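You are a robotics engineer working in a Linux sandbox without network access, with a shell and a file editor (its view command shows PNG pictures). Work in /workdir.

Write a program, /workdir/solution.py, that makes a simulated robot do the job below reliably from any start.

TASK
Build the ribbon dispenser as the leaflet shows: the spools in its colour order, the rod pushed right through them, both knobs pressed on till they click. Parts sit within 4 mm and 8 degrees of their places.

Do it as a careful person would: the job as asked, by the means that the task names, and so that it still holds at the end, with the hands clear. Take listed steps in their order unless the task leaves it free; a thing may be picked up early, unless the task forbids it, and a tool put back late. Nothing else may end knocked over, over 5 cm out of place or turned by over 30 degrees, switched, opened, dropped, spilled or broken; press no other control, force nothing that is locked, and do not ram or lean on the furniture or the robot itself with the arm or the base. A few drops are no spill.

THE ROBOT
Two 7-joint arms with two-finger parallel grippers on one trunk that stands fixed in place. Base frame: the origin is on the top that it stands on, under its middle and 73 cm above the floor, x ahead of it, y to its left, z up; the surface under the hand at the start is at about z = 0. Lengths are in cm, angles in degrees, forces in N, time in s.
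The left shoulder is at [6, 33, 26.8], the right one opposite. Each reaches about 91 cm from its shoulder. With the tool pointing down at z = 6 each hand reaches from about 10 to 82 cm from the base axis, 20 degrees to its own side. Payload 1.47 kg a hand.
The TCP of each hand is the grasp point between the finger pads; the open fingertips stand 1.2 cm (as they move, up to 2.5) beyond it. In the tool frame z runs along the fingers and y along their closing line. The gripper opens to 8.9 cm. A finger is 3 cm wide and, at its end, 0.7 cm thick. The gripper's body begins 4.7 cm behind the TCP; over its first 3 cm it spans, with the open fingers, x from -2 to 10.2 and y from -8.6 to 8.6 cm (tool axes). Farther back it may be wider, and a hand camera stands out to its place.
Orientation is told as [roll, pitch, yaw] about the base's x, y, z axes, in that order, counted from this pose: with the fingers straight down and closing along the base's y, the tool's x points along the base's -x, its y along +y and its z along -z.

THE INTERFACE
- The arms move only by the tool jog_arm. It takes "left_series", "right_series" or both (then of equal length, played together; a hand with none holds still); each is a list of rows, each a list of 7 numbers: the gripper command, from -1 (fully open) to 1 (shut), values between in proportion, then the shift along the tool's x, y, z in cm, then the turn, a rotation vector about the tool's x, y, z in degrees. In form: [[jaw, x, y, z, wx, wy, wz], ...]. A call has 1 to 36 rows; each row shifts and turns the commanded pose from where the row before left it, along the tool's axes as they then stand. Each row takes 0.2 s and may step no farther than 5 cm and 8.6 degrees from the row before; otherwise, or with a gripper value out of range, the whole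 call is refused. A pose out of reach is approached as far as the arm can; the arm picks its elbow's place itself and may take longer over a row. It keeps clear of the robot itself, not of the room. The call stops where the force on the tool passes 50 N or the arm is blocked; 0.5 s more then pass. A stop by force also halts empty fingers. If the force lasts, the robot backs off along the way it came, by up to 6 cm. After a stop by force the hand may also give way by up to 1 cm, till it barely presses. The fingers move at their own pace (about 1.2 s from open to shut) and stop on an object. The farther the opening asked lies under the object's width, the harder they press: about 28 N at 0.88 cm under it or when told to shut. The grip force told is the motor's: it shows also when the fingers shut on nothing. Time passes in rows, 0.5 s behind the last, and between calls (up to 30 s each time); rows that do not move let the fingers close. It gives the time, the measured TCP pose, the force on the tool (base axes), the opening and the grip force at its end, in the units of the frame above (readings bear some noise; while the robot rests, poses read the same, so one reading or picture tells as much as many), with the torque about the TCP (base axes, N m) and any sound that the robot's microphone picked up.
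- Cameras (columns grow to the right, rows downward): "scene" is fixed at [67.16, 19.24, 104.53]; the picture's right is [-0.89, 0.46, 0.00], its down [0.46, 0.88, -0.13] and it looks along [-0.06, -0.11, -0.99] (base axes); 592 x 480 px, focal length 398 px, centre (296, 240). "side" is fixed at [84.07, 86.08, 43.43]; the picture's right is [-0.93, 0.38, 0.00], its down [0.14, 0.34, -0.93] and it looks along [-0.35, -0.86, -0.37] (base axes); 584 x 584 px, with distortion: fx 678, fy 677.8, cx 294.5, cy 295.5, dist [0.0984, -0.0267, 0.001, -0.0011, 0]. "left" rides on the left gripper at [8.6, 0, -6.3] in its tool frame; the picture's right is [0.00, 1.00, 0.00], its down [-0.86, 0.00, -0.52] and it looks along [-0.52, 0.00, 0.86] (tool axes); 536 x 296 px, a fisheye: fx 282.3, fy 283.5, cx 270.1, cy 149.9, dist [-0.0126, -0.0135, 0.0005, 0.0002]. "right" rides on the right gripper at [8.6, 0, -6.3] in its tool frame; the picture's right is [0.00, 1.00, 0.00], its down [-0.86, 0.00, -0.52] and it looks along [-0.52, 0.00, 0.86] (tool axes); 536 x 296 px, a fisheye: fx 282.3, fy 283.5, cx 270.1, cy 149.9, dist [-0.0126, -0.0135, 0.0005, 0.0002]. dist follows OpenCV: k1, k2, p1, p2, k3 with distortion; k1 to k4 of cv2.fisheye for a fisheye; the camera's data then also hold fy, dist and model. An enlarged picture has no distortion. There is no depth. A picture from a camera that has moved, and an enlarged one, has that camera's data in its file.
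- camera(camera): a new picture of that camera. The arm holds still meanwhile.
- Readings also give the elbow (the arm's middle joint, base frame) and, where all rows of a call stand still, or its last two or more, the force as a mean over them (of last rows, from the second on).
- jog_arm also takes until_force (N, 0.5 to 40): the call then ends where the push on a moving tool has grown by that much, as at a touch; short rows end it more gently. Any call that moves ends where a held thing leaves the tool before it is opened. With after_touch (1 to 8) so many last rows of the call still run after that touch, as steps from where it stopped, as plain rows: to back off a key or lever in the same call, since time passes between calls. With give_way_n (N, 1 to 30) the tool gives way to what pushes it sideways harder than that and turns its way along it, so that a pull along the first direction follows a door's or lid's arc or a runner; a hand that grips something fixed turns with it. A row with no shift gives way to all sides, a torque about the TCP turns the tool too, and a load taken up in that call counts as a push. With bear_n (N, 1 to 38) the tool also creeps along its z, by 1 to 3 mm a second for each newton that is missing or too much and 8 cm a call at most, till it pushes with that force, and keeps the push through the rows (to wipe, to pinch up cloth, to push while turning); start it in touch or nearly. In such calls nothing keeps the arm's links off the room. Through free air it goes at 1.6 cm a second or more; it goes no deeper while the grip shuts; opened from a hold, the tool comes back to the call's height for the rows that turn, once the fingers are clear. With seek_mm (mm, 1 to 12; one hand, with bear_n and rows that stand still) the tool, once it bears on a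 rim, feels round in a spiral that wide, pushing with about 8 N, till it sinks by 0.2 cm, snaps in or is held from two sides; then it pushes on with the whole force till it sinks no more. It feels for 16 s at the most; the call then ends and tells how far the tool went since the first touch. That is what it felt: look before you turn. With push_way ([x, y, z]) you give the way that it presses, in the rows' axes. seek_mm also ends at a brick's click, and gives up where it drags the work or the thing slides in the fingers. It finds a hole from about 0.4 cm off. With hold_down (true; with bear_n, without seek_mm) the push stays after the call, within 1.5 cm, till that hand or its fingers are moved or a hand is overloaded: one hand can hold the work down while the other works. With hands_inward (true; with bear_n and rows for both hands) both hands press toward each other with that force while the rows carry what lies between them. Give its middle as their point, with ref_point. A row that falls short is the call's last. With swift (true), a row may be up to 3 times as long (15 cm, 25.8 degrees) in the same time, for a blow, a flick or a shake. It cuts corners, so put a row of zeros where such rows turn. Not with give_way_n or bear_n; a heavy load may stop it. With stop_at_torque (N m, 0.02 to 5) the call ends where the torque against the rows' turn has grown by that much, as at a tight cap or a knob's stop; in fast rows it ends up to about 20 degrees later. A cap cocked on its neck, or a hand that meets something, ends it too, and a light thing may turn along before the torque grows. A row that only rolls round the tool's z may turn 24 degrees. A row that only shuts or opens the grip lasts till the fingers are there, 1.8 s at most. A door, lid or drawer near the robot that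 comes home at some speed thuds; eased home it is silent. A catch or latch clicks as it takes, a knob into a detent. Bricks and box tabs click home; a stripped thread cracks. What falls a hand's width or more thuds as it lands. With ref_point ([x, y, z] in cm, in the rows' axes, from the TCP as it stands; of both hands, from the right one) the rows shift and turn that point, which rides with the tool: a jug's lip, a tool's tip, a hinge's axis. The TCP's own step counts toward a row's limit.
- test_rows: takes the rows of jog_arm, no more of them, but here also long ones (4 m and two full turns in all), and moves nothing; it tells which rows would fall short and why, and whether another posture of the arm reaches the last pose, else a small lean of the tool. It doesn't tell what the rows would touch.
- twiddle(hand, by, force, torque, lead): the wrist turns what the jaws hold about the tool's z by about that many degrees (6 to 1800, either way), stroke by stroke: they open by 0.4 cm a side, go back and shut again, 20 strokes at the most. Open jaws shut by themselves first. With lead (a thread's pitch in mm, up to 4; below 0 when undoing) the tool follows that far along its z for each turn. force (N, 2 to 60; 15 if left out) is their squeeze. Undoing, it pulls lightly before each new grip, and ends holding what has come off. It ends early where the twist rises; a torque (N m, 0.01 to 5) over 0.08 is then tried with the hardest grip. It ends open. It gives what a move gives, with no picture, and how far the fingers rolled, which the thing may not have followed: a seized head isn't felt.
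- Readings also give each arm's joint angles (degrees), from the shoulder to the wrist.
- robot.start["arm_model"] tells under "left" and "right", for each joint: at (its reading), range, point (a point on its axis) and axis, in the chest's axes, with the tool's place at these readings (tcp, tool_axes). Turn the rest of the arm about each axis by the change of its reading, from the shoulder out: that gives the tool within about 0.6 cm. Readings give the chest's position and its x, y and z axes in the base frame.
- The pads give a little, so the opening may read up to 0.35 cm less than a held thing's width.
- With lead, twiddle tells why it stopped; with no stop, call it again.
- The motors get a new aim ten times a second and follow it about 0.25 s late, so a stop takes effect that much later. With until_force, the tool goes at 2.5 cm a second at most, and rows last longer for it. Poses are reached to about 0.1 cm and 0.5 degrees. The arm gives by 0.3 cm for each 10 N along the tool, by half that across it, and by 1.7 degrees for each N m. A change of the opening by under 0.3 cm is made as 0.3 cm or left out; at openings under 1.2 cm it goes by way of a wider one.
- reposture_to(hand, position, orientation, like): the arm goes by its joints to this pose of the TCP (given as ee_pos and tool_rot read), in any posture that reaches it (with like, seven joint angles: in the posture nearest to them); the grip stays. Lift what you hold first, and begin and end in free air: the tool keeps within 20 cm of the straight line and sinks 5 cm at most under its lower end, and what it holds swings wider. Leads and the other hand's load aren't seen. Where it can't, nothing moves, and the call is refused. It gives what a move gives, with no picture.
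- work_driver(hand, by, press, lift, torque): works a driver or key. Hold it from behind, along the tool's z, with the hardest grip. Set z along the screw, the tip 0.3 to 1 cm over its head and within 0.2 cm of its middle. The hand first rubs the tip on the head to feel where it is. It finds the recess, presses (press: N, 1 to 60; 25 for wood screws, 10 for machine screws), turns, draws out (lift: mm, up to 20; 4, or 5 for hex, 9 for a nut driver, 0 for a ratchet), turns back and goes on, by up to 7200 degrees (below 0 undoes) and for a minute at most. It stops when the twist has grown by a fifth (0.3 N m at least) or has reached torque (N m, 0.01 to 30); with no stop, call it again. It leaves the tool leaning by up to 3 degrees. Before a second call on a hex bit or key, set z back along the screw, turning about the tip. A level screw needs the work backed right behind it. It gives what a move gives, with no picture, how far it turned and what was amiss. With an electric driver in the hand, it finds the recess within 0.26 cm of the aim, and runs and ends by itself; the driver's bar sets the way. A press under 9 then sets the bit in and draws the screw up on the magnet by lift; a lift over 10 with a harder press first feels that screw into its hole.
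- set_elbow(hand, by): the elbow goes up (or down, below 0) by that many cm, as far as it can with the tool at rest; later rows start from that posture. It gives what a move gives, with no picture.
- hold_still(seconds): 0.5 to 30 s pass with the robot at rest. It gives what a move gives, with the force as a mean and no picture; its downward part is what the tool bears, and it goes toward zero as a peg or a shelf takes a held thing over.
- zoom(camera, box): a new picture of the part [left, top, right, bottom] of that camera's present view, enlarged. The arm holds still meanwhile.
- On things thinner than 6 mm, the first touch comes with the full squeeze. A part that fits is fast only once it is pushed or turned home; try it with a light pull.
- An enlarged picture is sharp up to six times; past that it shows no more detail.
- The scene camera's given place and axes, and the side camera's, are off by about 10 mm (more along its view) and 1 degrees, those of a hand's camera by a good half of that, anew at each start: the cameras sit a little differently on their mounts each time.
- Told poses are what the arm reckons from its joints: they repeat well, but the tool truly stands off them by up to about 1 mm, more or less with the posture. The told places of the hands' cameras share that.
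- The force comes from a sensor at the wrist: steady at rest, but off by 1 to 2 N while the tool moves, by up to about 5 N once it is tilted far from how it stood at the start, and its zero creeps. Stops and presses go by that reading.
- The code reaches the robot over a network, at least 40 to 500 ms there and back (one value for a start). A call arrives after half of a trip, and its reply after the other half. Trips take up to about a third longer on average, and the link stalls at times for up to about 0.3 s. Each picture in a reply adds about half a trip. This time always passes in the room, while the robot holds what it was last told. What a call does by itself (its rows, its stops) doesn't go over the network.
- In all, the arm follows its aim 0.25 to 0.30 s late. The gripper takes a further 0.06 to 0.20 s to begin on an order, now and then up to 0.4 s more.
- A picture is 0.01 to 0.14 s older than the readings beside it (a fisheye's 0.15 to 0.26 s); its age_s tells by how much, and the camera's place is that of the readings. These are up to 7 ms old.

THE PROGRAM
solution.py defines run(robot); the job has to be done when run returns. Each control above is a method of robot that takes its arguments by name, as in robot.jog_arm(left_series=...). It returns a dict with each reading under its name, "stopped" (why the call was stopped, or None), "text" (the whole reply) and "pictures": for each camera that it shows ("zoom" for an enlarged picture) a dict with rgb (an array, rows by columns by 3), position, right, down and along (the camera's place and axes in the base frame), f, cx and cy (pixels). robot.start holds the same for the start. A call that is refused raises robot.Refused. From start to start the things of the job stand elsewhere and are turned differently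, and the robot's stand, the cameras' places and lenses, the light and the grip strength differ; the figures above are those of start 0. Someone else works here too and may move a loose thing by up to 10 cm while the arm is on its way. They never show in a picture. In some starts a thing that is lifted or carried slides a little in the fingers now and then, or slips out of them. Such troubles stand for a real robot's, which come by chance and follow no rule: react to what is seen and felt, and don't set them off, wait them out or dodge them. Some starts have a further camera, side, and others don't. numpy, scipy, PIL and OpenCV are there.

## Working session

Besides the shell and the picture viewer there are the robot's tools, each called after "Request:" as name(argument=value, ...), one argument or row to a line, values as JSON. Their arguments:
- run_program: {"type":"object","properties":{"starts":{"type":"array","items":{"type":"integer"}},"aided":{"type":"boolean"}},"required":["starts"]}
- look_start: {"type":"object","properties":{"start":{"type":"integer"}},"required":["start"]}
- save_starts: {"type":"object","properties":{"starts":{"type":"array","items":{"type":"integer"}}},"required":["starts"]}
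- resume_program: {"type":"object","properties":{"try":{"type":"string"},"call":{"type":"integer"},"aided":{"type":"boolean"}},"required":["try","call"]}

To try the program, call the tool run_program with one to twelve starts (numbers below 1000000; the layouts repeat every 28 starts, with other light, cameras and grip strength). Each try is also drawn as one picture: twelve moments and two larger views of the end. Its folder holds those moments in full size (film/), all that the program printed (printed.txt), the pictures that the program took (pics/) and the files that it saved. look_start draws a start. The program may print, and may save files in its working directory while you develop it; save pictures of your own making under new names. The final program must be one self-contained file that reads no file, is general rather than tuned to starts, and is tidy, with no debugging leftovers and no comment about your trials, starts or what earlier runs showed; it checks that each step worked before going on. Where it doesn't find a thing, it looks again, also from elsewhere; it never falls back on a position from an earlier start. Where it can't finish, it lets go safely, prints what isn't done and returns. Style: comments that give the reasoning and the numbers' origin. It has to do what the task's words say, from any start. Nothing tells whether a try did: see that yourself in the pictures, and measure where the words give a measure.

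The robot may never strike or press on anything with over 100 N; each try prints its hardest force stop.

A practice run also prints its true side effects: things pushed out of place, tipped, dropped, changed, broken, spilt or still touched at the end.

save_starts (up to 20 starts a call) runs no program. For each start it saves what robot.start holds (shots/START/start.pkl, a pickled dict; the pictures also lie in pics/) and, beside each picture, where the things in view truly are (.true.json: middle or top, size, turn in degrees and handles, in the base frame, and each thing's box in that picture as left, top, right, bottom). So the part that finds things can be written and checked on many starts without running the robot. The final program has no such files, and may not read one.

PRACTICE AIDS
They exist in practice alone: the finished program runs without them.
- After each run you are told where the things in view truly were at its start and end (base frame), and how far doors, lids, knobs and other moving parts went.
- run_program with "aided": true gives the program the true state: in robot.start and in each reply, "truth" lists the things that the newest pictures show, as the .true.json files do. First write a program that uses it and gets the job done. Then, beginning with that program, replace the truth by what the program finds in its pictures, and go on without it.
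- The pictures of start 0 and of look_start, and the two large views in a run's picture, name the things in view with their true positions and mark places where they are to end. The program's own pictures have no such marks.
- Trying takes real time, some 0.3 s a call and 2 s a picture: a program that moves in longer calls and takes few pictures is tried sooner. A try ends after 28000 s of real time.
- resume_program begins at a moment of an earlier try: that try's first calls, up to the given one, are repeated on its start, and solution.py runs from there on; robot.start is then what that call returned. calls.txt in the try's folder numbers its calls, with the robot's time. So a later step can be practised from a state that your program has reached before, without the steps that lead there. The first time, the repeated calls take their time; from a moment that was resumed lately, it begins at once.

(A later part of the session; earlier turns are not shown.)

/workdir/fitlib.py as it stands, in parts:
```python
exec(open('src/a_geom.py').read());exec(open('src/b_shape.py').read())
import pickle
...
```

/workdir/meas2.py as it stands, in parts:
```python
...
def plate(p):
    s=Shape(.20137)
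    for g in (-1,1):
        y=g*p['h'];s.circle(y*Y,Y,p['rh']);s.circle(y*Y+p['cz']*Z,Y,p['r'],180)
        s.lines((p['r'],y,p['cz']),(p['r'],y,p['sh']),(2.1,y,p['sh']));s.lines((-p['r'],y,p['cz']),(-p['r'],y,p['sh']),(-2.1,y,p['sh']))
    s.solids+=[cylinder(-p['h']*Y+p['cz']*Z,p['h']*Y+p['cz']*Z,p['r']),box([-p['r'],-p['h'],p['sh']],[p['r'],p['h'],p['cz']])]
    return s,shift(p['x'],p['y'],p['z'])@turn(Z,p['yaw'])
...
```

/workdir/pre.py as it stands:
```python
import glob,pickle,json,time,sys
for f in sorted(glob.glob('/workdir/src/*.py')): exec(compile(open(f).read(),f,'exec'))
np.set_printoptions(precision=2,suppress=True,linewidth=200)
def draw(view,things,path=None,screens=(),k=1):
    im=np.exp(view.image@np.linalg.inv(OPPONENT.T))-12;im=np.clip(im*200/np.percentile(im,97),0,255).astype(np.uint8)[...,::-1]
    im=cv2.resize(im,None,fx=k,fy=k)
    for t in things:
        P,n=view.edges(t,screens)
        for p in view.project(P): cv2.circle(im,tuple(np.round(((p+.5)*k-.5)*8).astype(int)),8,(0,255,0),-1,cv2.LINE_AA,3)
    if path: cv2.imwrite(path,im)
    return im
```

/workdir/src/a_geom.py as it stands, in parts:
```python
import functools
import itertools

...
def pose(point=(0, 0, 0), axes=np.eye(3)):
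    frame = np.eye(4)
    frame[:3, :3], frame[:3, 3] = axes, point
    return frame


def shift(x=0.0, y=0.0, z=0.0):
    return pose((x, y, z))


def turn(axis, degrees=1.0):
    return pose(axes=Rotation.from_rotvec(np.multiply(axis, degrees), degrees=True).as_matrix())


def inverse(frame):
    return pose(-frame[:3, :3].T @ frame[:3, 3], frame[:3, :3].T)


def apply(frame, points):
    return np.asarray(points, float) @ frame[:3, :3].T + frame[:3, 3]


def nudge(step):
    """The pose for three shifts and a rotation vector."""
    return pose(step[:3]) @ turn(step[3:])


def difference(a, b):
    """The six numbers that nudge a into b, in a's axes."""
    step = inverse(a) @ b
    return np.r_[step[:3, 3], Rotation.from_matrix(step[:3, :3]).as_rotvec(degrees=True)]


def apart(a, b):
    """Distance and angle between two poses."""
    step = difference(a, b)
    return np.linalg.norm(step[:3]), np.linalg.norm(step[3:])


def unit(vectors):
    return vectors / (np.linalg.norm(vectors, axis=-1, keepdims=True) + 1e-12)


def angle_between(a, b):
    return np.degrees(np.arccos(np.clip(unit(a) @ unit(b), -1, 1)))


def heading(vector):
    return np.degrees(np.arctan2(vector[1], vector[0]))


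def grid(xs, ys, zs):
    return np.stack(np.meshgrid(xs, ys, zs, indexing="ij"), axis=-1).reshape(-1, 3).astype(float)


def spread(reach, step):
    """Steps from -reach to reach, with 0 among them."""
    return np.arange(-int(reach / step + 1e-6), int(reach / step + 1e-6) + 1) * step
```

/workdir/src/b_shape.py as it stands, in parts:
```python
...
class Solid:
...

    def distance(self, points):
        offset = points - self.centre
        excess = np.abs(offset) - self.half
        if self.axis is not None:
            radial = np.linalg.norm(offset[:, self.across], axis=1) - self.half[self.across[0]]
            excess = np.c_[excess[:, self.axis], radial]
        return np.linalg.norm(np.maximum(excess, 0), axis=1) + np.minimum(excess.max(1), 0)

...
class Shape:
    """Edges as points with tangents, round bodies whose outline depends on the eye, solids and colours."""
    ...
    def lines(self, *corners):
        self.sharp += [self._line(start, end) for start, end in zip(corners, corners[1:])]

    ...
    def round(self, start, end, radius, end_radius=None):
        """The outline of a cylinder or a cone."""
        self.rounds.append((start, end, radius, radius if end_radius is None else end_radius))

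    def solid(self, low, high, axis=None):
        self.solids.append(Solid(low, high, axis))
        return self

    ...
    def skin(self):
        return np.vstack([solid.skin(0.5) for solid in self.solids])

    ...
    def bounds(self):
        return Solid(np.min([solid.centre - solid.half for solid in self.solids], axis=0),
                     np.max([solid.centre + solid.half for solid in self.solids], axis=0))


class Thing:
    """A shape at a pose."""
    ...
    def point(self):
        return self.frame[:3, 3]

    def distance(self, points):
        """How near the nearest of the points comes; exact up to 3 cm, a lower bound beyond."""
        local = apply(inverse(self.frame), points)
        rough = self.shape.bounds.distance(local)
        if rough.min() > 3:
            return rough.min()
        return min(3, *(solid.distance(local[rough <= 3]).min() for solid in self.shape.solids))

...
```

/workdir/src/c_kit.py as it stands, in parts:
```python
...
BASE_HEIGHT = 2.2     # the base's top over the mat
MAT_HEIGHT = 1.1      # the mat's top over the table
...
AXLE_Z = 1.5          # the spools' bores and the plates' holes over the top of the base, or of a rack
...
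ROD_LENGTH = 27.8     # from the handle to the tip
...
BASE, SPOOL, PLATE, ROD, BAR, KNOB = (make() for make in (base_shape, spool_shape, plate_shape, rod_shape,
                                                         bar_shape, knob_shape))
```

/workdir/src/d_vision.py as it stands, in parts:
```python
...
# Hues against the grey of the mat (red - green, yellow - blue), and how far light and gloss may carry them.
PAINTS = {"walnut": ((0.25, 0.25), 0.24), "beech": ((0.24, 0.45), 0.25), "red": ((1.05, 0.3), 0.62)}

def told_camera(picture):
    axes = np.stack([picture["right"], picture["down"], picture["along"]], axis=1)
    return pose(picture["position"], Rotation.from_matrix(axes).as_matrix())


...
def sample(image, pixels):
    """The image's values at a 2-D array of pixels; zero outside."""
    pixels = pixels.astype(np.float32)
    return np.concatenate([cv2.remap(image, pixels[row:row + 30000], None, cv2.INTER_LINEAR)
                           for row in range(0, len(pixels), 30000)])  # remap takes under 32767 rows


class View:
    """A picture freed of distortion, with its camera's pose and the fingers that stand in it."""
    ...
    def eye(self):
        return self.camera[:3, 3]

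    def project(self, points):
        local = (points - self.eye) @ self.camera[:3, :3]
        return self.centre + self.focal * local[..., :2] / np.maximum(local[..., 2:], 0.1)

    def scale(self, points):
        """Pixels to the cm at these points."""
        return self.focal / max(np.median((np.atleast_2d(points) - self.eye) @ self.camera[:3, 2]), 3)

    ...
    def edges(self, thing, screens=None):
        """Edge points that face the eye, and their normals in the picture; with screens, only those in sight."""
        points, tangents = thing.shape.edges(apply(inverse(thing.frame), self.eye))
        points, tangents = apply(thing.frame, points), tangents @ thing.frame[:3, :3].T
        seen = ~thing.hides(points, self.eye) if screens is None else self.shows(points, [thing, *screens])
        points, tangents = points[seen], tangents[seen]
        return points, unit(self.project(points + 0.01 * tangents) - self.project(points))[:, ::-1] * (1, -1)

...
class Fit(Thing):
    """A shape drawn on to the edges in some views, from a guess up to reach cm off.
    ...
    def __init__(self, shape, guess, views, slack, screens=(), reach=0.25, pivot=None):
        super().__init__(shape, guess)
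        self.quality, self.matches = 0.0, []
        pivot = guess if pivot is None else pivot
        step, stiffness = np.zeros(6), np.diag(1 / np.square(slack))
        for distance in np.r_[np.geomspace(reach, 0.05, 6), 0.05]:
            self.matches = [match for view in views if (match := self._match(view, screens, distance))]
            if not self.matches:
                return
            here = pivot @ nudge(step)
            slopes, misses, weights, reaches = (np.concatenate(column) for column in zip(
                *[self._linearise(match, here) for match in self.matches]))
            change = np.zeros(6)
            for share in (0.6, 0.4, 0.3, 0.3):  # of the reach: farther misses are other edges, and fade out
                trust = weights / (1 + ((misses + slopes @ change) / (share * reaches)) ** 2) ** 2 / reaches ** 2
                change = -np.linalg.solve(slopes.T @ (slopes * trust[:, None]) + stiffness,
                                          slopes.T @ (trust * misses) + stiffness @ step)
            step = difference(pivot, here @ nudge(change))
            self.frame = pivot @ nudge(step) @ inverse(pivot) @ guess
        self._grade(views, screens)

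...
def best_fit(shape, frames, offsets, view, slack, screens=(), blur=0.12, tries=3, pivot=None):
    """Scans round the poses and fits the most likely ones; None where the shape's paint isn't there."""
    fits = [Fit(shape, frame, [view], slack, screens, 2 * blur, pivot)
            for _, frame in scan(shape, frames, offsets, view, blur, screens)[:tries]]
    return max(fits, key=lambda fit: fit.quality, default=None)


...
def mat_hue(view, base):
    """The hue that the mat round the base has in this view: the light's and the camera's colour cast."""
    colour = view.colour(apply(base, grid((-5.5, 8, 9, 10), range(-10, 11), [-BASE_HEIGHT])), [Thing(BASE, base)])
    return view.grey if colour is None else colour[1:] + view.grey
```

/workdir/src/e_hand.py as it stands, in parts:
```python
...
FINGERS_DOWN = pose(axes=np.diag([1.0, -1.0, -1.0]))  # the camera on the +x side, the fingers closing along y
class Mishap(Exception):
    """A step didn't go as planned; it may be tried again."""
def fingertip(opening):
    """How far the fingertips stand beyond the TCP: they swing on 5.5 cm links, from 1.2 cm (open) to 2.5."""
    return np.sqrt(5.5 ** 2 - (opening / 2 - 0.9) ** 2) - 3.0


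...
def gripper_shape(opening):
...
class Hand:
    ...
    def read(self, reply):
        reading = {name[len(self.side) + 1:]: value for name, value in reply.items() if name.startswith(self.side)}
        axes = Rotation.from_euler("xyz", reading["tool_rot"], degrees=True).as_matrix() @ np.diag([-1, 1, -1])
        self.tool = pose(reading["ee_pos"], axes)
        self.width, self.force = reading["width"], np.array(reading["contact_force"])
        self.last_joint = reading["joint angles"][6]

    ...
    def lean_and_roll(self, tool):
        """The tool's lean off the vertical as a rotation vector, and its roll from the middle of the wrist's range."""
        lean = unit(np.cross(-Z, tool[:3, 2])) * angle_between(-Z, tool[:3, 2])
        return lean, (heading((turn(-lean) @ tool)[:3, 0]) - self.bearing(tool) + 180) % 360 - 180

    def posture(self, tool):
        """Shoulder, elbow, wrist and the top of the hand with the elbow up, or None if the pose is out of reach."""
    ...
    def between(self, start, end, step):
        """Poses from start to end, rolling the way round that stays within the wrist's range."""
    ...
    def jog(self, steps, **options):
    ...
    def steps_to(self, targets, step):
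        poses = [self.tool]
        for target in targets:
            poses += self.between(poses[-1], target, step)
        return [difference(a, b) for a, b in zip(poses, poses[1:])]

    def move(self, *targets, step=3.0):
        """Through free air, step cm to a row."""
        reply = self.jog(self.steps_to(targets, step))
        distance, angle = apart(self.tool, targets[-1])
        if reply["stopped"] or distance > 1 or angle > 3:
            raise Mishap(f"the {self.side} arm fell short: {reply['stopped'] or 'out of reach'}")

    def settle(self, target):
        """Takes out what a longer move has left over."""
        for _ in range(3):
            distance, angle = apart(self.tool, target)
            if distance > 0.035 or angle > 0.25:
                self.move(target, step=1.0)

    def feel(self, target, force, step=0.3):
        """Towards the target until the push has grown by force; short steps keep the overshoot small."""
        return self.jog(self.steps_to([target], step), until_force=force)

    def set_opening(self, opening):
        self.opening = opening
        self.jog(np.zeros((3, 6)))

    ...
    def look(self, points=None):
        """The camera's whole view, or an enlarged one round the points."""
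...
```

View /workdir/v/a.png

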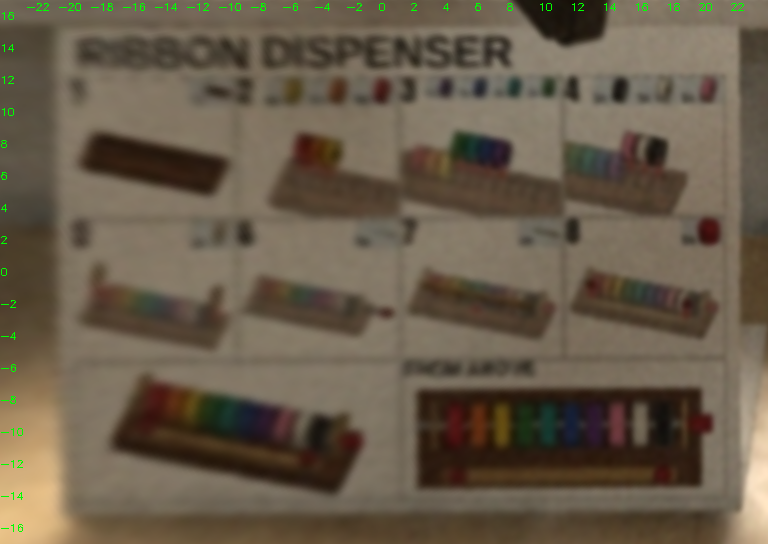

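```bash
cd /workdir; cat >> src/c_kit.py <<'E'

# What holds the parts ready, in the axes of the part that stands in it.
RACK = Shape(1).solid((-3.15, -2.1, -3.0), (3.15, 2.1, -AXLE_Z))
PLATE_STAND = Shape(1).solid((-2.95, -3.0, -3.6), (2.95, 3.0, -AXLE_Z))
ROD_RESTS = Shape(1).solid((-1.4, -4.2, -2.1), (1.4, -3.0, -0.3)).solid((-1.4, -22.2, -2.1), (1.4, -21.0, -0.3))


def leaflet_shape():
    """An A3 board, origin in its middle, x out of its face, z to its title: its outline and its three dark drawings."""
    shape = Shape(0.5)
    for outline in (((-21, -14.85), (21, -14.85), (21, 14.85), (-21, 14.85), (-21, -14.85)),
                    ((1.0, -7.3), (18.7, -7.3), (18.7, -13.4), (1.0, -13.4), (1.0, -7.3)),
                    ((-20.2, 6.7), (-11.7, 4.9), (-10.7, 7.1), (-19.2, 8.75), (-20.2, 6.7)),
                    ((-16.7, -7.9), (-18.2, -10.9), (-4.1, -13.9), (-2.9, -11.3))):
        shape.lines(*[(0, y, z) for y, z in outline])
    return shape.solid((-0.5, -21, -14.85), (0, 21, 14.85))


LEAFLET = leaflet_shape()
LEAFLET_INK = np.array([(0, y, z) for y, z in (
    (2.5, -9), (6, -12), (10, -9), (14, -12), (17.5, -9), (-16, -9.5), (-12, -10.5), (-8, -11), (-5, -12),
    (-18, 7.3), (-13, 6.3), (5, 7.5), (15.5, 7.5), (-5, 7.5))])
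LEAFLET_PAPER = np.array([(0, y, z) for y, z in (
    (-19, -13.3), (-14.5, -13.6), (-0.8, -12.5), (-0.8, -8.5), (-6, -6.8), (-19.5, -6.5), (12, -5), (18, -5.5),
    (-15, 10.5), (-18, 4.2), (-8.7, 8.5), (1, 9.3), (12, 9.3), (-14, 2), (-5, 2), (4, 2), (14, 2), (20, -13.5))])
LEAFLET_SPOOLS = [(0, 3.4 + 1.44 * place, -9.55) for place in range(10)]  # in its drawing from above
# The board leans back by 30 degrees on a flat foot, with a rib between the two.
LEAFLET_FOOT = Shape(1).solid((-20, -21, -0.3), (0, 21, 0.2)).solid((-18, -0.5, 0), (-7, 0.5, 12))
LEAFLET_TO_FOOT = shift(z=-14.85) @ turn(Y, 30)
E
cat > src/f_plan.py <<'E'
# --------------------------------------------------------------------------------------------------
# The kinds of part: how each may lie, and how it can be held
# --------------------------------------------------------------------------------------------------

@dataclasses.dataclass(eq=False)
class Grasp:
    tool: np.ndarray  # in the part's axes
    width: float
    cost: float


@dataclasses.dataclass(eq=False)
class Kind:
    shape: Shape
    rests: list        # ways to lie: (pose over the surface, yaws to try, the holder that it then stands in)
    flips: list        # half turns that leave the part as it was
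    spin_axis: object  # the axis about which it is round, if any
    grasps: list
    hover: float       # how far over its place it hangs for the last look: just clear of what it goes in or on


def across(point, width, depth, aside=0.0, lean=0, cost=0.0):
    """From above and closing along the part's x, with the camera to either side.

    The fingertips reach depth past the point, the pads' middle lies aside of it, and the tool leans about x.
    """
    return [Grasp(pose(point) @ turn(X, lean) @ shift(y=aside, z=fingertip(width) - depth) @ turn(Z, side)
                  @ FINGERS_DOWN, width, cost) for side in (-90, 90)]


def half_turns(*axes):
    return [np.eye(4)] + [turn(axis, 180) for axis in axes]


# Spools stand 0.56 cm apart, too near for a finger, so they go in by their rims. The 3 cm pads stand 0.4 cm aside:
# so they clear the neighbour and still cover both flanges. Leaning grasps reach farther.
SPOOLS = Kind(
    SPOOL, [(shift(z=2.9), range(0, 180, 10), RACK), (shift(z=0.9) @ turn(X, 90), [0], None)], half_turns(Z), Y,
    [grasp for sign in (-1, 1) for lean, depth, aside in ((0, 0.85, 0.4), (15, 0.7, 0.5), (30, 0.8, 0.65),
                                                         (42, 0.85, 0.75))
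     for grasp in across((0, 0, 0), 5.0, depth, sign * aside, -sign * lean)], hover=1.6)
# Plates stand as near to the spools, so they too are held by their edges.
PLATES = Kind(
    PLATE, [(shift(z=3.5), range(0, 180, 10), PLATE_STAND), (shift(z=0.3) @ turn(X, 90), range(0, 360, 10), None)],
    half_turns(Z), None,
    [grasp for lean in (0, -20, 20, -35, 35) for grasp in across((0, 0, -0.3), 5.6, 0.85 - abs(lean) / 45, 0, lean)],
    hover=2.0)
# The pads stay 0.2 cm behind the handle's face, so that it can go right up to the plate.
RODS = Kind(
    ROD, [(shift(z=2.0), np.arange(0, 360, 1.5), ROD_RESTS), (shift(z=0.9) @ turn(X, 1.1), np.arange(0, 360, 1.5), None)],
    half_turns(), Y, across((0, 1.7, 0), 1.8, 1.3) + across((0, 1.7, 0), 1.8, 0.65, cost=1), hover=1.0)
# The bar is held off its middle, so that the camera looks down on one of its holes.
BARS = Kind(
    BAR, [(shift(z=0.5), range(0, 180, 2), None), (shift(z=0.8) @ turn(Y, 90), range(0, 180, 2), None)],
    half_turns(X, Y, Z), None, across((0, 3.5, 0), 1.6, 0.3)[1:], hover=2.3)
KNOBS = Kind(
    KNOB, [(pose(), [0], None), (shift(z=0.9) @ turn(X, 90) @ shift(z=-0.7), range(0, 180, 15), None)],
    half_turns(), Z, across((0, 0, 0.7), 1.8, 0.45)[1:], hover=1.3)


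class Part(Thing):
    def __init__(self, kind, name, frame=None):
        super().__init__(kind.shape, frame)  # no frame while it isn't known where the part lies
        self.kind, self.name = kind, name

    def alike(self, frame):
        """The poses that leave the part looking the same as in this one."""
        frames, axis = [frame @ flip for flip in self.kind.flips], self.kind.spin_axis
        if axis is None:
            return frames
        if axis is Y:  # count the spins from the one that has z on top
            frames = [frame @ turn(Y, np.degrees(np.arctan2(frame[2, 0], frame[2, 2]))) for frame in frames]
        return [frame @ turn(axis, spin) for frame in frames for spin in range(0, 360, 5 if axis is Y else 15)]

    def nearest_alike(self, frame, other):
        """Of the poses alike to frame, the one that is turned least from the other."""
        frames, axis = [frame @ flip for flip in self.kind.flips], self.kind.spin_axis
        if axis is not None:
            frames = [pose(frame[:3, 3]) @ swing(other[:3, :3] @ axis, frame[:3, :3] @ axis) @ pose(axes=other[:3, :3])
                      for frame in frames]
        return min(frames, key=lambda frame: apart(frame, other)[1])

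    def off(self, goal):
        """Distance and angle from its place."""
        return apart(self.frame, self.nearest_alike(goal, self.frame))
E
cat > src/g_bench.py <<'E'
# --------------------------------------------------------------------------------------------------
# The bench: what stands where, and how the hands get about among it
# --------------------------------------------------------------------------------------------------

PARK_HEIGHT = 38     # the fingertips then clear the leaflet's top edge, 26 cm up, by a hand's width
LINK_RADIUS = 5.0    # of the arm's links and joints
SLAB = Shape(1).solid((-300, -300, -10), (300, 300, 0))


class Bench:
    def __init__(self, robot):
        self.robot = robot
        self.hands = [Hand(robot, side) for side in ("left", "right")]
        self.away = set()  # the parked hands
        self.mat = Thing(SLAB, shift(z=MAT_HEIGHT))
        self.base, self.leaflet, self.holders, self.parts = None, [], [], []

    def things(self, *but):
        known = [self.base, *self.leaflet, *self.holders, *self.parts]
        return [thing for thing in known if thing is not None and thing.frame is not None and thing not in but]

    # ---- Room to move

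    def room(self, tool, opening, *but):
        """How near the gripper comes to anything."""
        skin = apply(tool, gripper_shape(round(opening, 1)).skin)
        return min(thing.distance(skin) for thing in [self.mat, *self.things()] if thing not in but)

    def arm_fits(self, hand, tool):
        """Whether the arm reaches the pose with its links clear of the leaflet, the one tall thing on the bench."""
        joints = hand.posture(tool)
        if joints is None:
            return False
        joints = np.vstack([joints, apply(tool, -16 * Z)])
        spine = np.vstack([np.linspace(a, b, 14) for a, b in zip(joints, joints[1:])])
        return all(thing.distance(spine, upto=8) > LINK_RADIUS for thing in self.leaflet)

    def route(self, hand, target):
        """Up, across and down again, no higher than it takes to clear everything; None if no height does."""
        start = hand.tool
        for height in np.arange(max(start[2, 3], target[2, 3]), PARK_HEIGHT + 5):
            ends = [shift(z=height - tool[2, 3]) @ tool for tool in (start, target)]
            if all(self.passes(hand, tool) for tool in [ends[0], *hand.between(*ends, 1.5)]):
                return ends
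        return None

    def passes(self, hand, tool):
        if hand.load:
            skin = apply(tool @ hand.load.frame, hand.load.shape.skin)
            if min(thing.distance(skin) for thing in [self.mat, *self.things()]) < 1.0:
                return False
        return self.room(tool, hand.width) > 1.0 and (hand.posture(tool) is None or self.arm_fits(hand, tool))

    def travel(self, hand, target, alone=True, descend=True):
        """Brings the hand to the target or over it; the other hand makes way first."""
        for other in self.hands:
            if alone and other is not hand:
                self.park(other)
        ends = self.route(hand, target)
        if ends is None:
            raise Mishap(f"no free way for the {hand.side} hand")
        self.away.discard(hand)
        hand.move(*ends, *[target][:descend], step=2.0 if hand.load else 3.5)

    def park(self, hand):
        """Out to its own side, clear of the other arm and of the scene camera's view of the work."""
        if hand not in self.away:
            spot = hand.shoulder[:2] + (28, 16 * np.sign(hand.shoulder[1]))
            hand.move(shift(z=PARK_HEIGHT - hand.tool[2, 3]) @ hand.tool, shift(*spot, PARK_HEIGHT) @ FINGERS_DOWN,
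                      step=4.0)
            self.away.add(hand)

    def viewpoint(self, hand, point, yaw, pitch, distance):
        """The tool's pose that has the point in the middle of the hand's picture, or None if it has no room there."""
        tool = turn(Z, yaw) @ turn(Y, pitch) @ FINGERS_DOWN
        tool = pose(point - apply(tool @ hand.mount, distance * Z), tool[:3, :3])
        return tool if self.arm_fits(hand, tool) and self.room(tool, hand.width) > 1.5 else None

    # ---- The hands' cameras

    def calibrate(self, hand):
        """Finds how the camera sits on its mount, and the base's exact pose, from views of the base all round."""
        spot, fits = apply(self.base.frame, (1.5, 7, 0)), []
        for roll, pitch, distance in ((0, -10, 27), (0, 0, 19), (-80, 0, 19), (-40, -25, 19), (80, 0, 19), (60, 20, 19)):
            tool = self.viewpoint(hand, spot, heading(spot - hand.shoulder) + roll, pitch, distance)
            if tool is None:
                continue
            self.travel(hand, tool)
            view = hand.look(apply(self.base.frame, grid((-4, 7), (0, 15), [0])) if fits else None)
            view.grey = hand.grey = mat_hue(view, self.base.frame)
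            # The scene camera is up to 4 cm off; two views of a hand's camera disagree by up to 2 cm.
            spins, reach, step = ([0], 2.2, 0.2) if fits else (spread(3, 1.5), 4.5, 0.3)
            offsets = grid(spread(reach, step), spread(reach, step), spread(reach / 1.5, 2.5 * step))
            fit = best_fit(BASE, [self.base.frame @ turn(Z, spin) for spin in spins], offsets, view,
                           (1, 1, 1, 1, 1, 2), self.leaflet, blur=0.2)
            if fit and fit.quality > 0.45:
                fits.append(fit)
                self.base.frame = pose(fit.point) @ turn(Z, heading(fit.frame[:3, 0]))
        if len(fits) < 4:
            raise Mishap(f"the {hand.side} camera doesn't see the base")

        def misses(values):
            self.base.frame, residuals = pose(values[6:9]) @ turn(Z, values[9]), [values[:6]]
            for view, local, pixels, normals, weights, _ in (fit.matches[0] for fit in fits):
                view.camera = view.tool @ hand.told_mount @ nudge(values[:6])
                residuals.append(weights * ((view.project(apply(self.base.frame, local)) - pixels) * normals).sum(1))
            return np.concatenate(residuals)

        values = np.r_[np.zeros(6), self.base.point, heading(self.base.frame[:3, 0])]
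        for _ in range(3):  # with the views in agreement, edges that lie close together are told apart anew
            values = least_squares(misses, values, loss="cauchy", f_scale=1.0).x
            misses(values)
            fits = [Fit(BASE, self.base.frame, [fit.matches[0][0]], (0.003, 0.003, 0.003, 0.01, 0.01, 0.01),
                        self.leaflet, reach=0.06) for fit in fits]
        hand.mount = hand.told_mount @ nudge(values[:6])
        self.mat.frame = shift(z=self.base.point[2] - BASE_HEIGHT)
        log('calib', hand.side, values, [round(float(f.quality), 2) for f in fits])
E
cat > src/i_job.py <<'E'
class Builder(Bench):
    def plan(self, part, goal):
        """The hand, the grasp, and the tool's poses for taking the part and for setting it at the goal."""
        def usable(hand, tool, width, margin):
            return (self.arm_fits(hand, tool) and self.arm_fits(hand, shift(z=5) @ tool)
                    and self.room(tool, width, part) > 0.15
                    and all(self.room(tool @ shift(z=-back), width + margin, part) > 0.15 for back in (0, 1.5, 3, 5)))

        def options(hand, frames, grasp):
            tools = [frame @ grasp.tool for frame in frames]
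            return [(angle_between(tool[:3, 2], -Z) / 10, hand.lean_and_roll(tool)[1], tool) for tool in tools
                    if tool[2, 2] < -0.6 and hand.posture(tool) is not None]

        plans, checked = [], {}
        here, there = part.alike(part.frame), part.alike(goal)
        for hand, grasp in itertools.product(self.hands, part.kind.grasps):
            stretch = np.linalg.norm(part.point - hand.shoulder) / 20
            for pick, place in itertools.product(options(hand, here, grasp), options(hand, there, grasp)):
                cost = (grasp.cost + stretch + pick[0] + place[0] + abs(pick[1] - place[1]) / 120
                        + (max(abs(pick[1]), abs(place[1])) / 150) ** 4)
                if part.kind is KNOBS:
                    cost -= place[2][:3, 0] @ self.base.frame[:3, 0]
                if part.kind is SPOOLS:
                    cost -= 0.1 * place[2][:3, 0] @ self.base.frame[:3, 1]
                if part.kind is RODS:
                    cost += place[2][:3, 0] @ self.base.frame[:3, 1]
                plans.append((cost, hand, grasp, pick[2], place[2]))
        for cost, hand, grasp, pick, place in sorted(plans, key=lambda plan: plan[0]):
            for tool, margin in ((place, 0.8), (pick, 1.2)):
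                if id(tool) not in checked:
                    checked[id(tool)] = usable(hand, tool, grasp.width, margin)
                if not checked[id(tool)]:
                    break
            else:
                log('plan', part.name, hand.side, round(cost, 2), hand.lean_and_roll(pick), hand.lean_and_roll(place), len(plans), len(checked))
                return hand, grasp, pick, place
        raise Mishap(f"no grasp for the {part.name}")

    def measure(self, hand, part):
        view = hand.look(apply(part.frame, part.shape.skin * 1.0)[::3][:, None].__add__(grid((-1, 1), (-1, 1), [0])).reshape(-1, 3))
        fit = best_fit(part.shape, [part.frame], grid(spread(1.0, 0.1), spread(1.0, 0.1), spread(0.4, 0.2)), view,
                       (0.5, 0.5, 0.5, 0.3, 0.3, 3), self.things(part), pivot=pose(part.point), blur=0.08)
        log('measure', part.name, fit and (round(float(fit.quality), 2), fit.point, difference(part.frame, fit.frame)))
        if not fit or fit.quality < 0.4:
            raise Mishap(f"the {part.name} isn't where it was")
        part.frame = fit.frame

    def measure_load(self, hand, with_base):
        load = hand.load
        points = apply(hand.tool @ load.frame, load.shape.skin)
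        points = np.vstack([points, apply(hand.tool, grid((-1, 5 if with_base else 2), (-3, 3), (0, 5)))])
        view = hand.look(points)
        held = hand.tool @ load.frame
        pivot = hand.tool @ shift(z=1.5)
        frames = [pivot @ turn(Y, a) @ inverse(pivot) @ held for a in spread(12, 3)]
        offsets = grid(spread(1.0, 0.1), [0], spread(1.0, 0.1)) @ hand.tool[:3, :3].T
        fit = best_fit(load.shape, frames, offsets, view, (0.3, 0.05, 0.3, 0.3, 3, 0.3), self.things(), pivot=pivot, blur=0.06)
        log(' load', fit and (round(float(fit.quality), 2), difference(pivot, fit.frame @ inverse(held) @ pivot)), hand.width, hand.force)
        if not fit or fit.quality < 0.4:
            raise Mishap("load unseen")
        load.frame = inverse(hand.tool) @ fit.frame
        if with_base:
            base = Fit(BASE, self.base.frame, [view], (0.03, 0.03, 0.002, 0.001, 0.001, 0.01), [fit, *self.things(self.base)], reach=0.1)
            log(' base', round(float(base.quality), 2), base.count, difference(self.base.frame, base.frame))
            return base.frame if base.quality > 0.5 else self.base.frame
        return view

    def pick(self, hand, part, grasp, tool):
        hand.opening = grasp.width + 1.2
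        self.travel(hand, shift(z=5) @ tool)
        before = part.frame
        self.measure(hand, part)
        tool = part.nearest_alike(part.frame, before) @ inverse(before) @ tool
        hand.move(tool @ shift(z=-3.5))
        r = hand.feel(tool, 8, 0.5)
        hand.settle(tool)
        log(' at', r['stopped'], difference(tool, hand.tool), hand.force)
        hand.set_opening(grasp.width - 1.0)
        log(' grip', hand.width, hand.force)
        if abs(hand.width - grasp.width + 0.15) > 0.35:
            raise Mishap("missed")
        hand.load, part.frame = Thing(part.shape, inverse(hand.tool) @ part.frame), None
        hand.move(shift(z=2.5) @ hand.tool, step=0.6)

    def tool_for(self, hand, part, goal, near):
        return part.nearest_alike(goal, near @ hand.load.frame) @ inverse(hand.load.frame)

    def put(self, part, seat):
        goal = self.base.frame @ seat
        hand, grasp, tool, place = self.plan(part, goal)
        self.pick(hand, part, grasp, tool)
        if part.kind is RODS:
            out = shift(y=ROD_LENGTH + 1.5)
            place = self.tool_for(hand, part, goal @ out, place)
            self.measure_load(hand, False)
            self.travel(hand, place)
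            view = self.measure_load(hand, False)
            helper = next(h for h in self.hands if h is not hand)
            spot = apply(goal, 2 * Y)
            tools = [self.viewpoint(helper, spot, heading(goal[:3, 0]) + yaw, 20, 22) for yaw in (0, -30, 180, 210)]
            self.travel(helper, next(t for t in tools if t is not None), alone=False)
            other = helper.look(apply(goal, grid((-3, 3), (-3, 10), (-2, 2))))
            held = hand.tool @ hand.load.frame
            fit = Fit(ROD, held, [view, other], (0.1, 0.05, 0.1, 0.1, 1, 0.3), self.things(), reach=0.4, pivot=hand.tool)
            log(' rod', fit.quality, apply(inverse(goal), apply(held, -ROD_LENGTH * Y)), apply(inverse(goal), apply(fit.frame, -ROD_LENGTH * Y)))
            hand.load.frame = inverse(hand.tool) @ fit.frame
            self.park(helper)
            hand.settle(self.tool_for(hand, part, goal @ out, place))
            for y, step in ((ROD_LENGTH - 2, 0.25), (3, 0.5), (-0.1, 0.2)):
                place = self.tool_for(hand, part, goal @ shift(y=y), place)
                r = hand.feel(place, 10, step)
                log(' push', r['stopped'], difference(place, hand.tool), hand.force)
                if r['stopped']: raise Mishap('rod stuck')
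        else:
            self.travel(hand, shift(z=part.kind.hover + 1) @ place, descend=False)
            self.measure_load(hand, False)
            hand.move(shift(z=part.kind.hover) @ self.tool_for(hand, part, goal, place), step=1)
            goal = self.measure_load(hand, True) @ seat
            place = self.tool_for(hand, part, goal, place)
            hand.settle(shift(z=part.kind.hover) @ place)
            log(' hover', difference(shift(z=part.kind.hover) @ place, hand.tool))
            r = hand.feel(place, 8, 0.2)
            log(' down', r['stopped'], difference(place, hand.tool), hand.force)
            if part.kind is KNOBS:
                r = hand.jog(np.zeros((10, 6)), bear_n=36)
                log(' press', r['stopped'], difference(place, hand.tool), hand.force)
            elif r['stopped']: raise Mishap('blocked')
        part.frame, hand.load = hand.tool @ hand.load.frame, None
        hand.set_opening(grasp.width + 0.8)
        hand.move(hand.tool @ shift(z=-5), step=1.5)
        self.measure(hand, part)
        log(' OFF', part.name, part.off(goal), apply(inverse(goal), part.point))
E
python3 - <<'E'
s=open('src/a_geom.py').read()
s=s.replace("import functools\n","import dataclasses\nimport functools\n")
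s=s.replace('''def heading(''','''def swing(a, b):
    """The shortest turn from the direction a to b."""
    return turn(unit(np.cross(a, b) + 1e-9), angle_between(a, b))


def heading(''')
open('src/a_geom.py','w').write(s)
s=open('src/b_shape.py').read()
s=s.replace("solid.skin(0.5) for","solid.skin(np.clip(np.median(solid.half) / 3.5, 0.4, 1.2)) for")
s=s.replace('''    def distance(self, points):
        """How near the nearest of the points comes; exact up to 3 cm, a lower bound beyond."""''','''    def distance(self, points, upto=2.0):
        """How near the nearest of the points comes, if nearer than upto."""''')
s=s.replace('''        rough = self.shape.bounds.distance(local)
        if rough.min() > 3:
            return rough.min()
        return min(3, *(solid.distance(local[rough <= 3]).min() for solid in self.shape.solids))''','''        near = local[(np.abs(local - self.shape.bounds.centre) < self.shape.bounds.half + upto).all(1)]
        return min(upto, *(solid.distance(near).min() for solid in self.shape.solids)) if len(near) else upto''')
open('src/b_shape.py','w').write(s)
s=open('src/e_hand.py').read()
s=s.replace('''        distance, angle = apart(self.tool, targets[-1])
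        if reply["stopped"] or''','''        if not reply["stopped"] and apart(self.tool, targets[-1])[0] > 0.3:  # it began bent by a push
            reply = self.jog(self.steps_to(targets[-1:], step))
        distance, angle = apart(self.tool, targets[-1])
        if reply["stopped"] or''')
open('src/e_hand.py','w').write(s)
s=open('src/d_vision.py').read()
s=s.replace('self.quality, self.matches = 0.0, []','self.quality, self.count, self.matches = 0.0, 0, []')
s=s.replace('"beech": ((0.24, 0.45), 0.25)','"beech": ((0.2, 0.36), 0.24)')
s+='''

def find_leaflet(view):
    """The leaflet's board, standing or fallen on its back: first by its dark drawings on paper, then by its edges."""
    brightness = cv2.GaussianBlur(view.image[..., 0], (0, 0), 0.6 * view.scale(np.array([30, 0, 10])))
    spots = np.vstack([LEAFLET_INK, LEAFLET_PAPER])
    pattern = np.r_[-np.ones(len(LEAFLET_INK)), np.ones(len(LEAFLET_PAPER))]
    places, likely = grid(np.arange(10, 75, 1.5), np.arange(-65, 66, 1.5), [0]), []
    for lie, yaw in itertools.product((shift(z=13.2) @ turn(Y, -30), shift(z=11) @ turn(Y, -134)), range(-90, 91, 5)):
        frame = turn(Z, yaw) @ lie
        pixels = view.project(apply(frame, spots) + places[:, None])
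        values, seen = sample(brightness, pixels), sample(view.valid, pixels) > 0.99
        values = seen * (values - (seen * values).sum(1, keepdims=True) / (seen.sum(1, keepdims=True) + 1e-9))
        scores = values @ pattern / np.sqrt((values ** 2).sum(1) + 0.5)
        likely.append((scores.max(), shift(*places[scores.argmax()]) @ frame))
    fits = []
    for _, frame in sorted(likely, key=lambda entry: -entry[0])[:4]:
        frames = [pose(frame[:3, 3]) @ turn(Z, spin) @ pose(axes=frame[:3, :3]) for spin in spread(4, 2)]
        fits.append(best_fit(LEAFLET, frames, grid(spread(2, 0.4), spread(2, 0.4), spread(1.5, 1.5)), view,
                             (1, 1, 0.3, 0.7, 0.7, 3), blur=0.35, pivot=pose(frame[:3, 3]), tries=2))
    return max((fit for fit in fits if fit and fit.quality > 0.35), key=lambda fit: fit.quality, default=None)
'''
open('src/d_vision.py','w').write(s)
E
cat > t1.py <<'E'
from pre import *
ims=[]
for s in range(28):
    d=pickle.load(open(f'shots/{s}/start.pkl','rb'))
    p=d['pictures']['scene'];v=View(p,told_camera(p));t0=time.time()
    F=find_leaflet(v)
    print(s,F and (np.round(F.point).tolist(),round(heading(F.frame[:3,1])-90),round(float(F.quality),2)),round(time.time()-t0,1),flush=True,end=' | ')
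    if s in (0,1,3,5,6,10,17,24): ims.append(draw(v,[F] if F else []))
cv2.imwrite('v/a.png',cv2.resize(np.vstack([np.hstack(ims[:4]),np.hstack(ims[4:])]),None,fx=.75,fy=.75,interpolation=cv2.INTER_AREA))
E
timeout 500 python3 t1.py
```

```text
0 ([24.0, 0.0, 13.0], 3, 0.76) 0.8 | 1 None 0.8 | 2 ([23.0, -2.0, 12.0], -2, 0.66) 0.8 | 3 ([40.0, -44.0, 15.0], 46, 0.72) 0.7 | 4 ([21.0, 4.0, 13.0], -6, 0.65) 0.7 | 5 ([19.0, 1.0, 13.0], -6, 0.65) 0.6 | 6 ([22.0, 4.0, 12.0], 0, 0.77) 0.7 | 7 ([21.0, -2.0, 13.0], -1, 0.46) 0.7 | 8 ([21.0, 1.0, 15.0], -1, 0.82) 0.6 | 9 ([21.0, 5.0, 12.0], -5, 0.78) 0.6 | 10 ([39.0, -42.0, 15.0], 31, 0.79) 0.6 | 11 ([23.0, 1.0, 13.0], 3, 0.7) 0.6 | 12 ([23.0, 2.0, 15.0], 2, 0.63) 0.6 | 13 ([19.0, -5.0, 15.0], 0, 0.77) 0.6 | 14 ([23.0, 6.0, 13.0], 2, 0.67) 0.6 | 15 ([21.0, -5.0, 15.0], 7, 0.63) 0.5 | 16 ([24.0, -3.0, 15.0], -3, 0.53) 0.5 | 17 ([51.0, -51.0, 11.0], 2, 0.89) 0.5 | 18 ([19.0, -4.0, 12.0], 1, 0.71) 0.5 | 19 ([23.0, 5.0, 15.0], 3, 0.76) 0.6 | 20 ([23.0, 3.0, 13.0], 0, 0.56) 0.6 | 21 ([20.0, -4.0, 15.0], 0, 0.73) 0.6 | 22 ([21.0, 0.0, 13.0], 1, 0.61) 0.7 | 23 ([22.0, 5.0, 12.0], -2, 0.81) 0.6 | 24 ([24.0, -7.0, 12.0], -2, 0.63) 0.6 | 25 ([21.0, -6.0, 13.0], 1, 0.66) 0.6 | 26 ([46.0, -48.0, 13.0], 52, 0.78) 0.6 | 27 ([19.0, 1.0, 13.0], -4, 0.71) 0.5 | 
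```

View /workdir/v/a.png

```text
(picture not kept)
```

```bash
cd /workdir && ls && cat build.sh && cat pre.py && wc -l src/*
```

```text
a.py
build.sh
fitlib.py
lib.py
m.py
meas1.py
meas2.py
meas3.py
mont.py
p_base.pkl
pics
pre.py
probe.py
runs
shots
solution.py
src
start0
t1.py
v
#!/bin/bash
# build.sh [devfile...]
python3 - "$@" <<'P'
import glob,sys
parts=[open(f).read().rstrip('\n') for f in sorted(glob.glob('src/*.py'))+sys.argv[1:]]
open('solution.py','w').write('\n\n\n'.join(parts)+'\n')
P
python3 -c "import ast;ast.parse(open('solution.py').read())"
import glob,pickle,json,time,sys
for f in sorted(glob.glob('/workdir/src/*.py')): exec(compile(open(f).read(),f,'exec'))
np.set_printoptions(precision=2,suppress=True,linewidth=200)
def draw(view,things,path=None,screens=(),k=1):
    im=np.exp(view.image@np.linalg.inv(OPPONENT.T))-12;im=np.clip(im*200/np.percentile(im,97),0,255).astype(np.uint8)[...,::-1]
    im=cv2.resize(im,None,fx=k,fy=k)
    for t in things:
        P,n=view.edges(t,screens)
        for p in view.project(P): cv2.circle(im,tuple(np.round(((p+.5)*k-.5)*8).astype(int)),8,(0,255,0),-1,cv2.LINE_AA,3)
    if path: cv2.imwrite(path,im)
    return im
   79 src/a_geom.py
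  124 src/b_shape.py
  139 src/c_kit.py
  250 src/d_vision.py
  174 src/e_hand.py
   85 src/f_plan.py
  117 src/g_bench.py
  132 src/i_job.py
 1100 total
```

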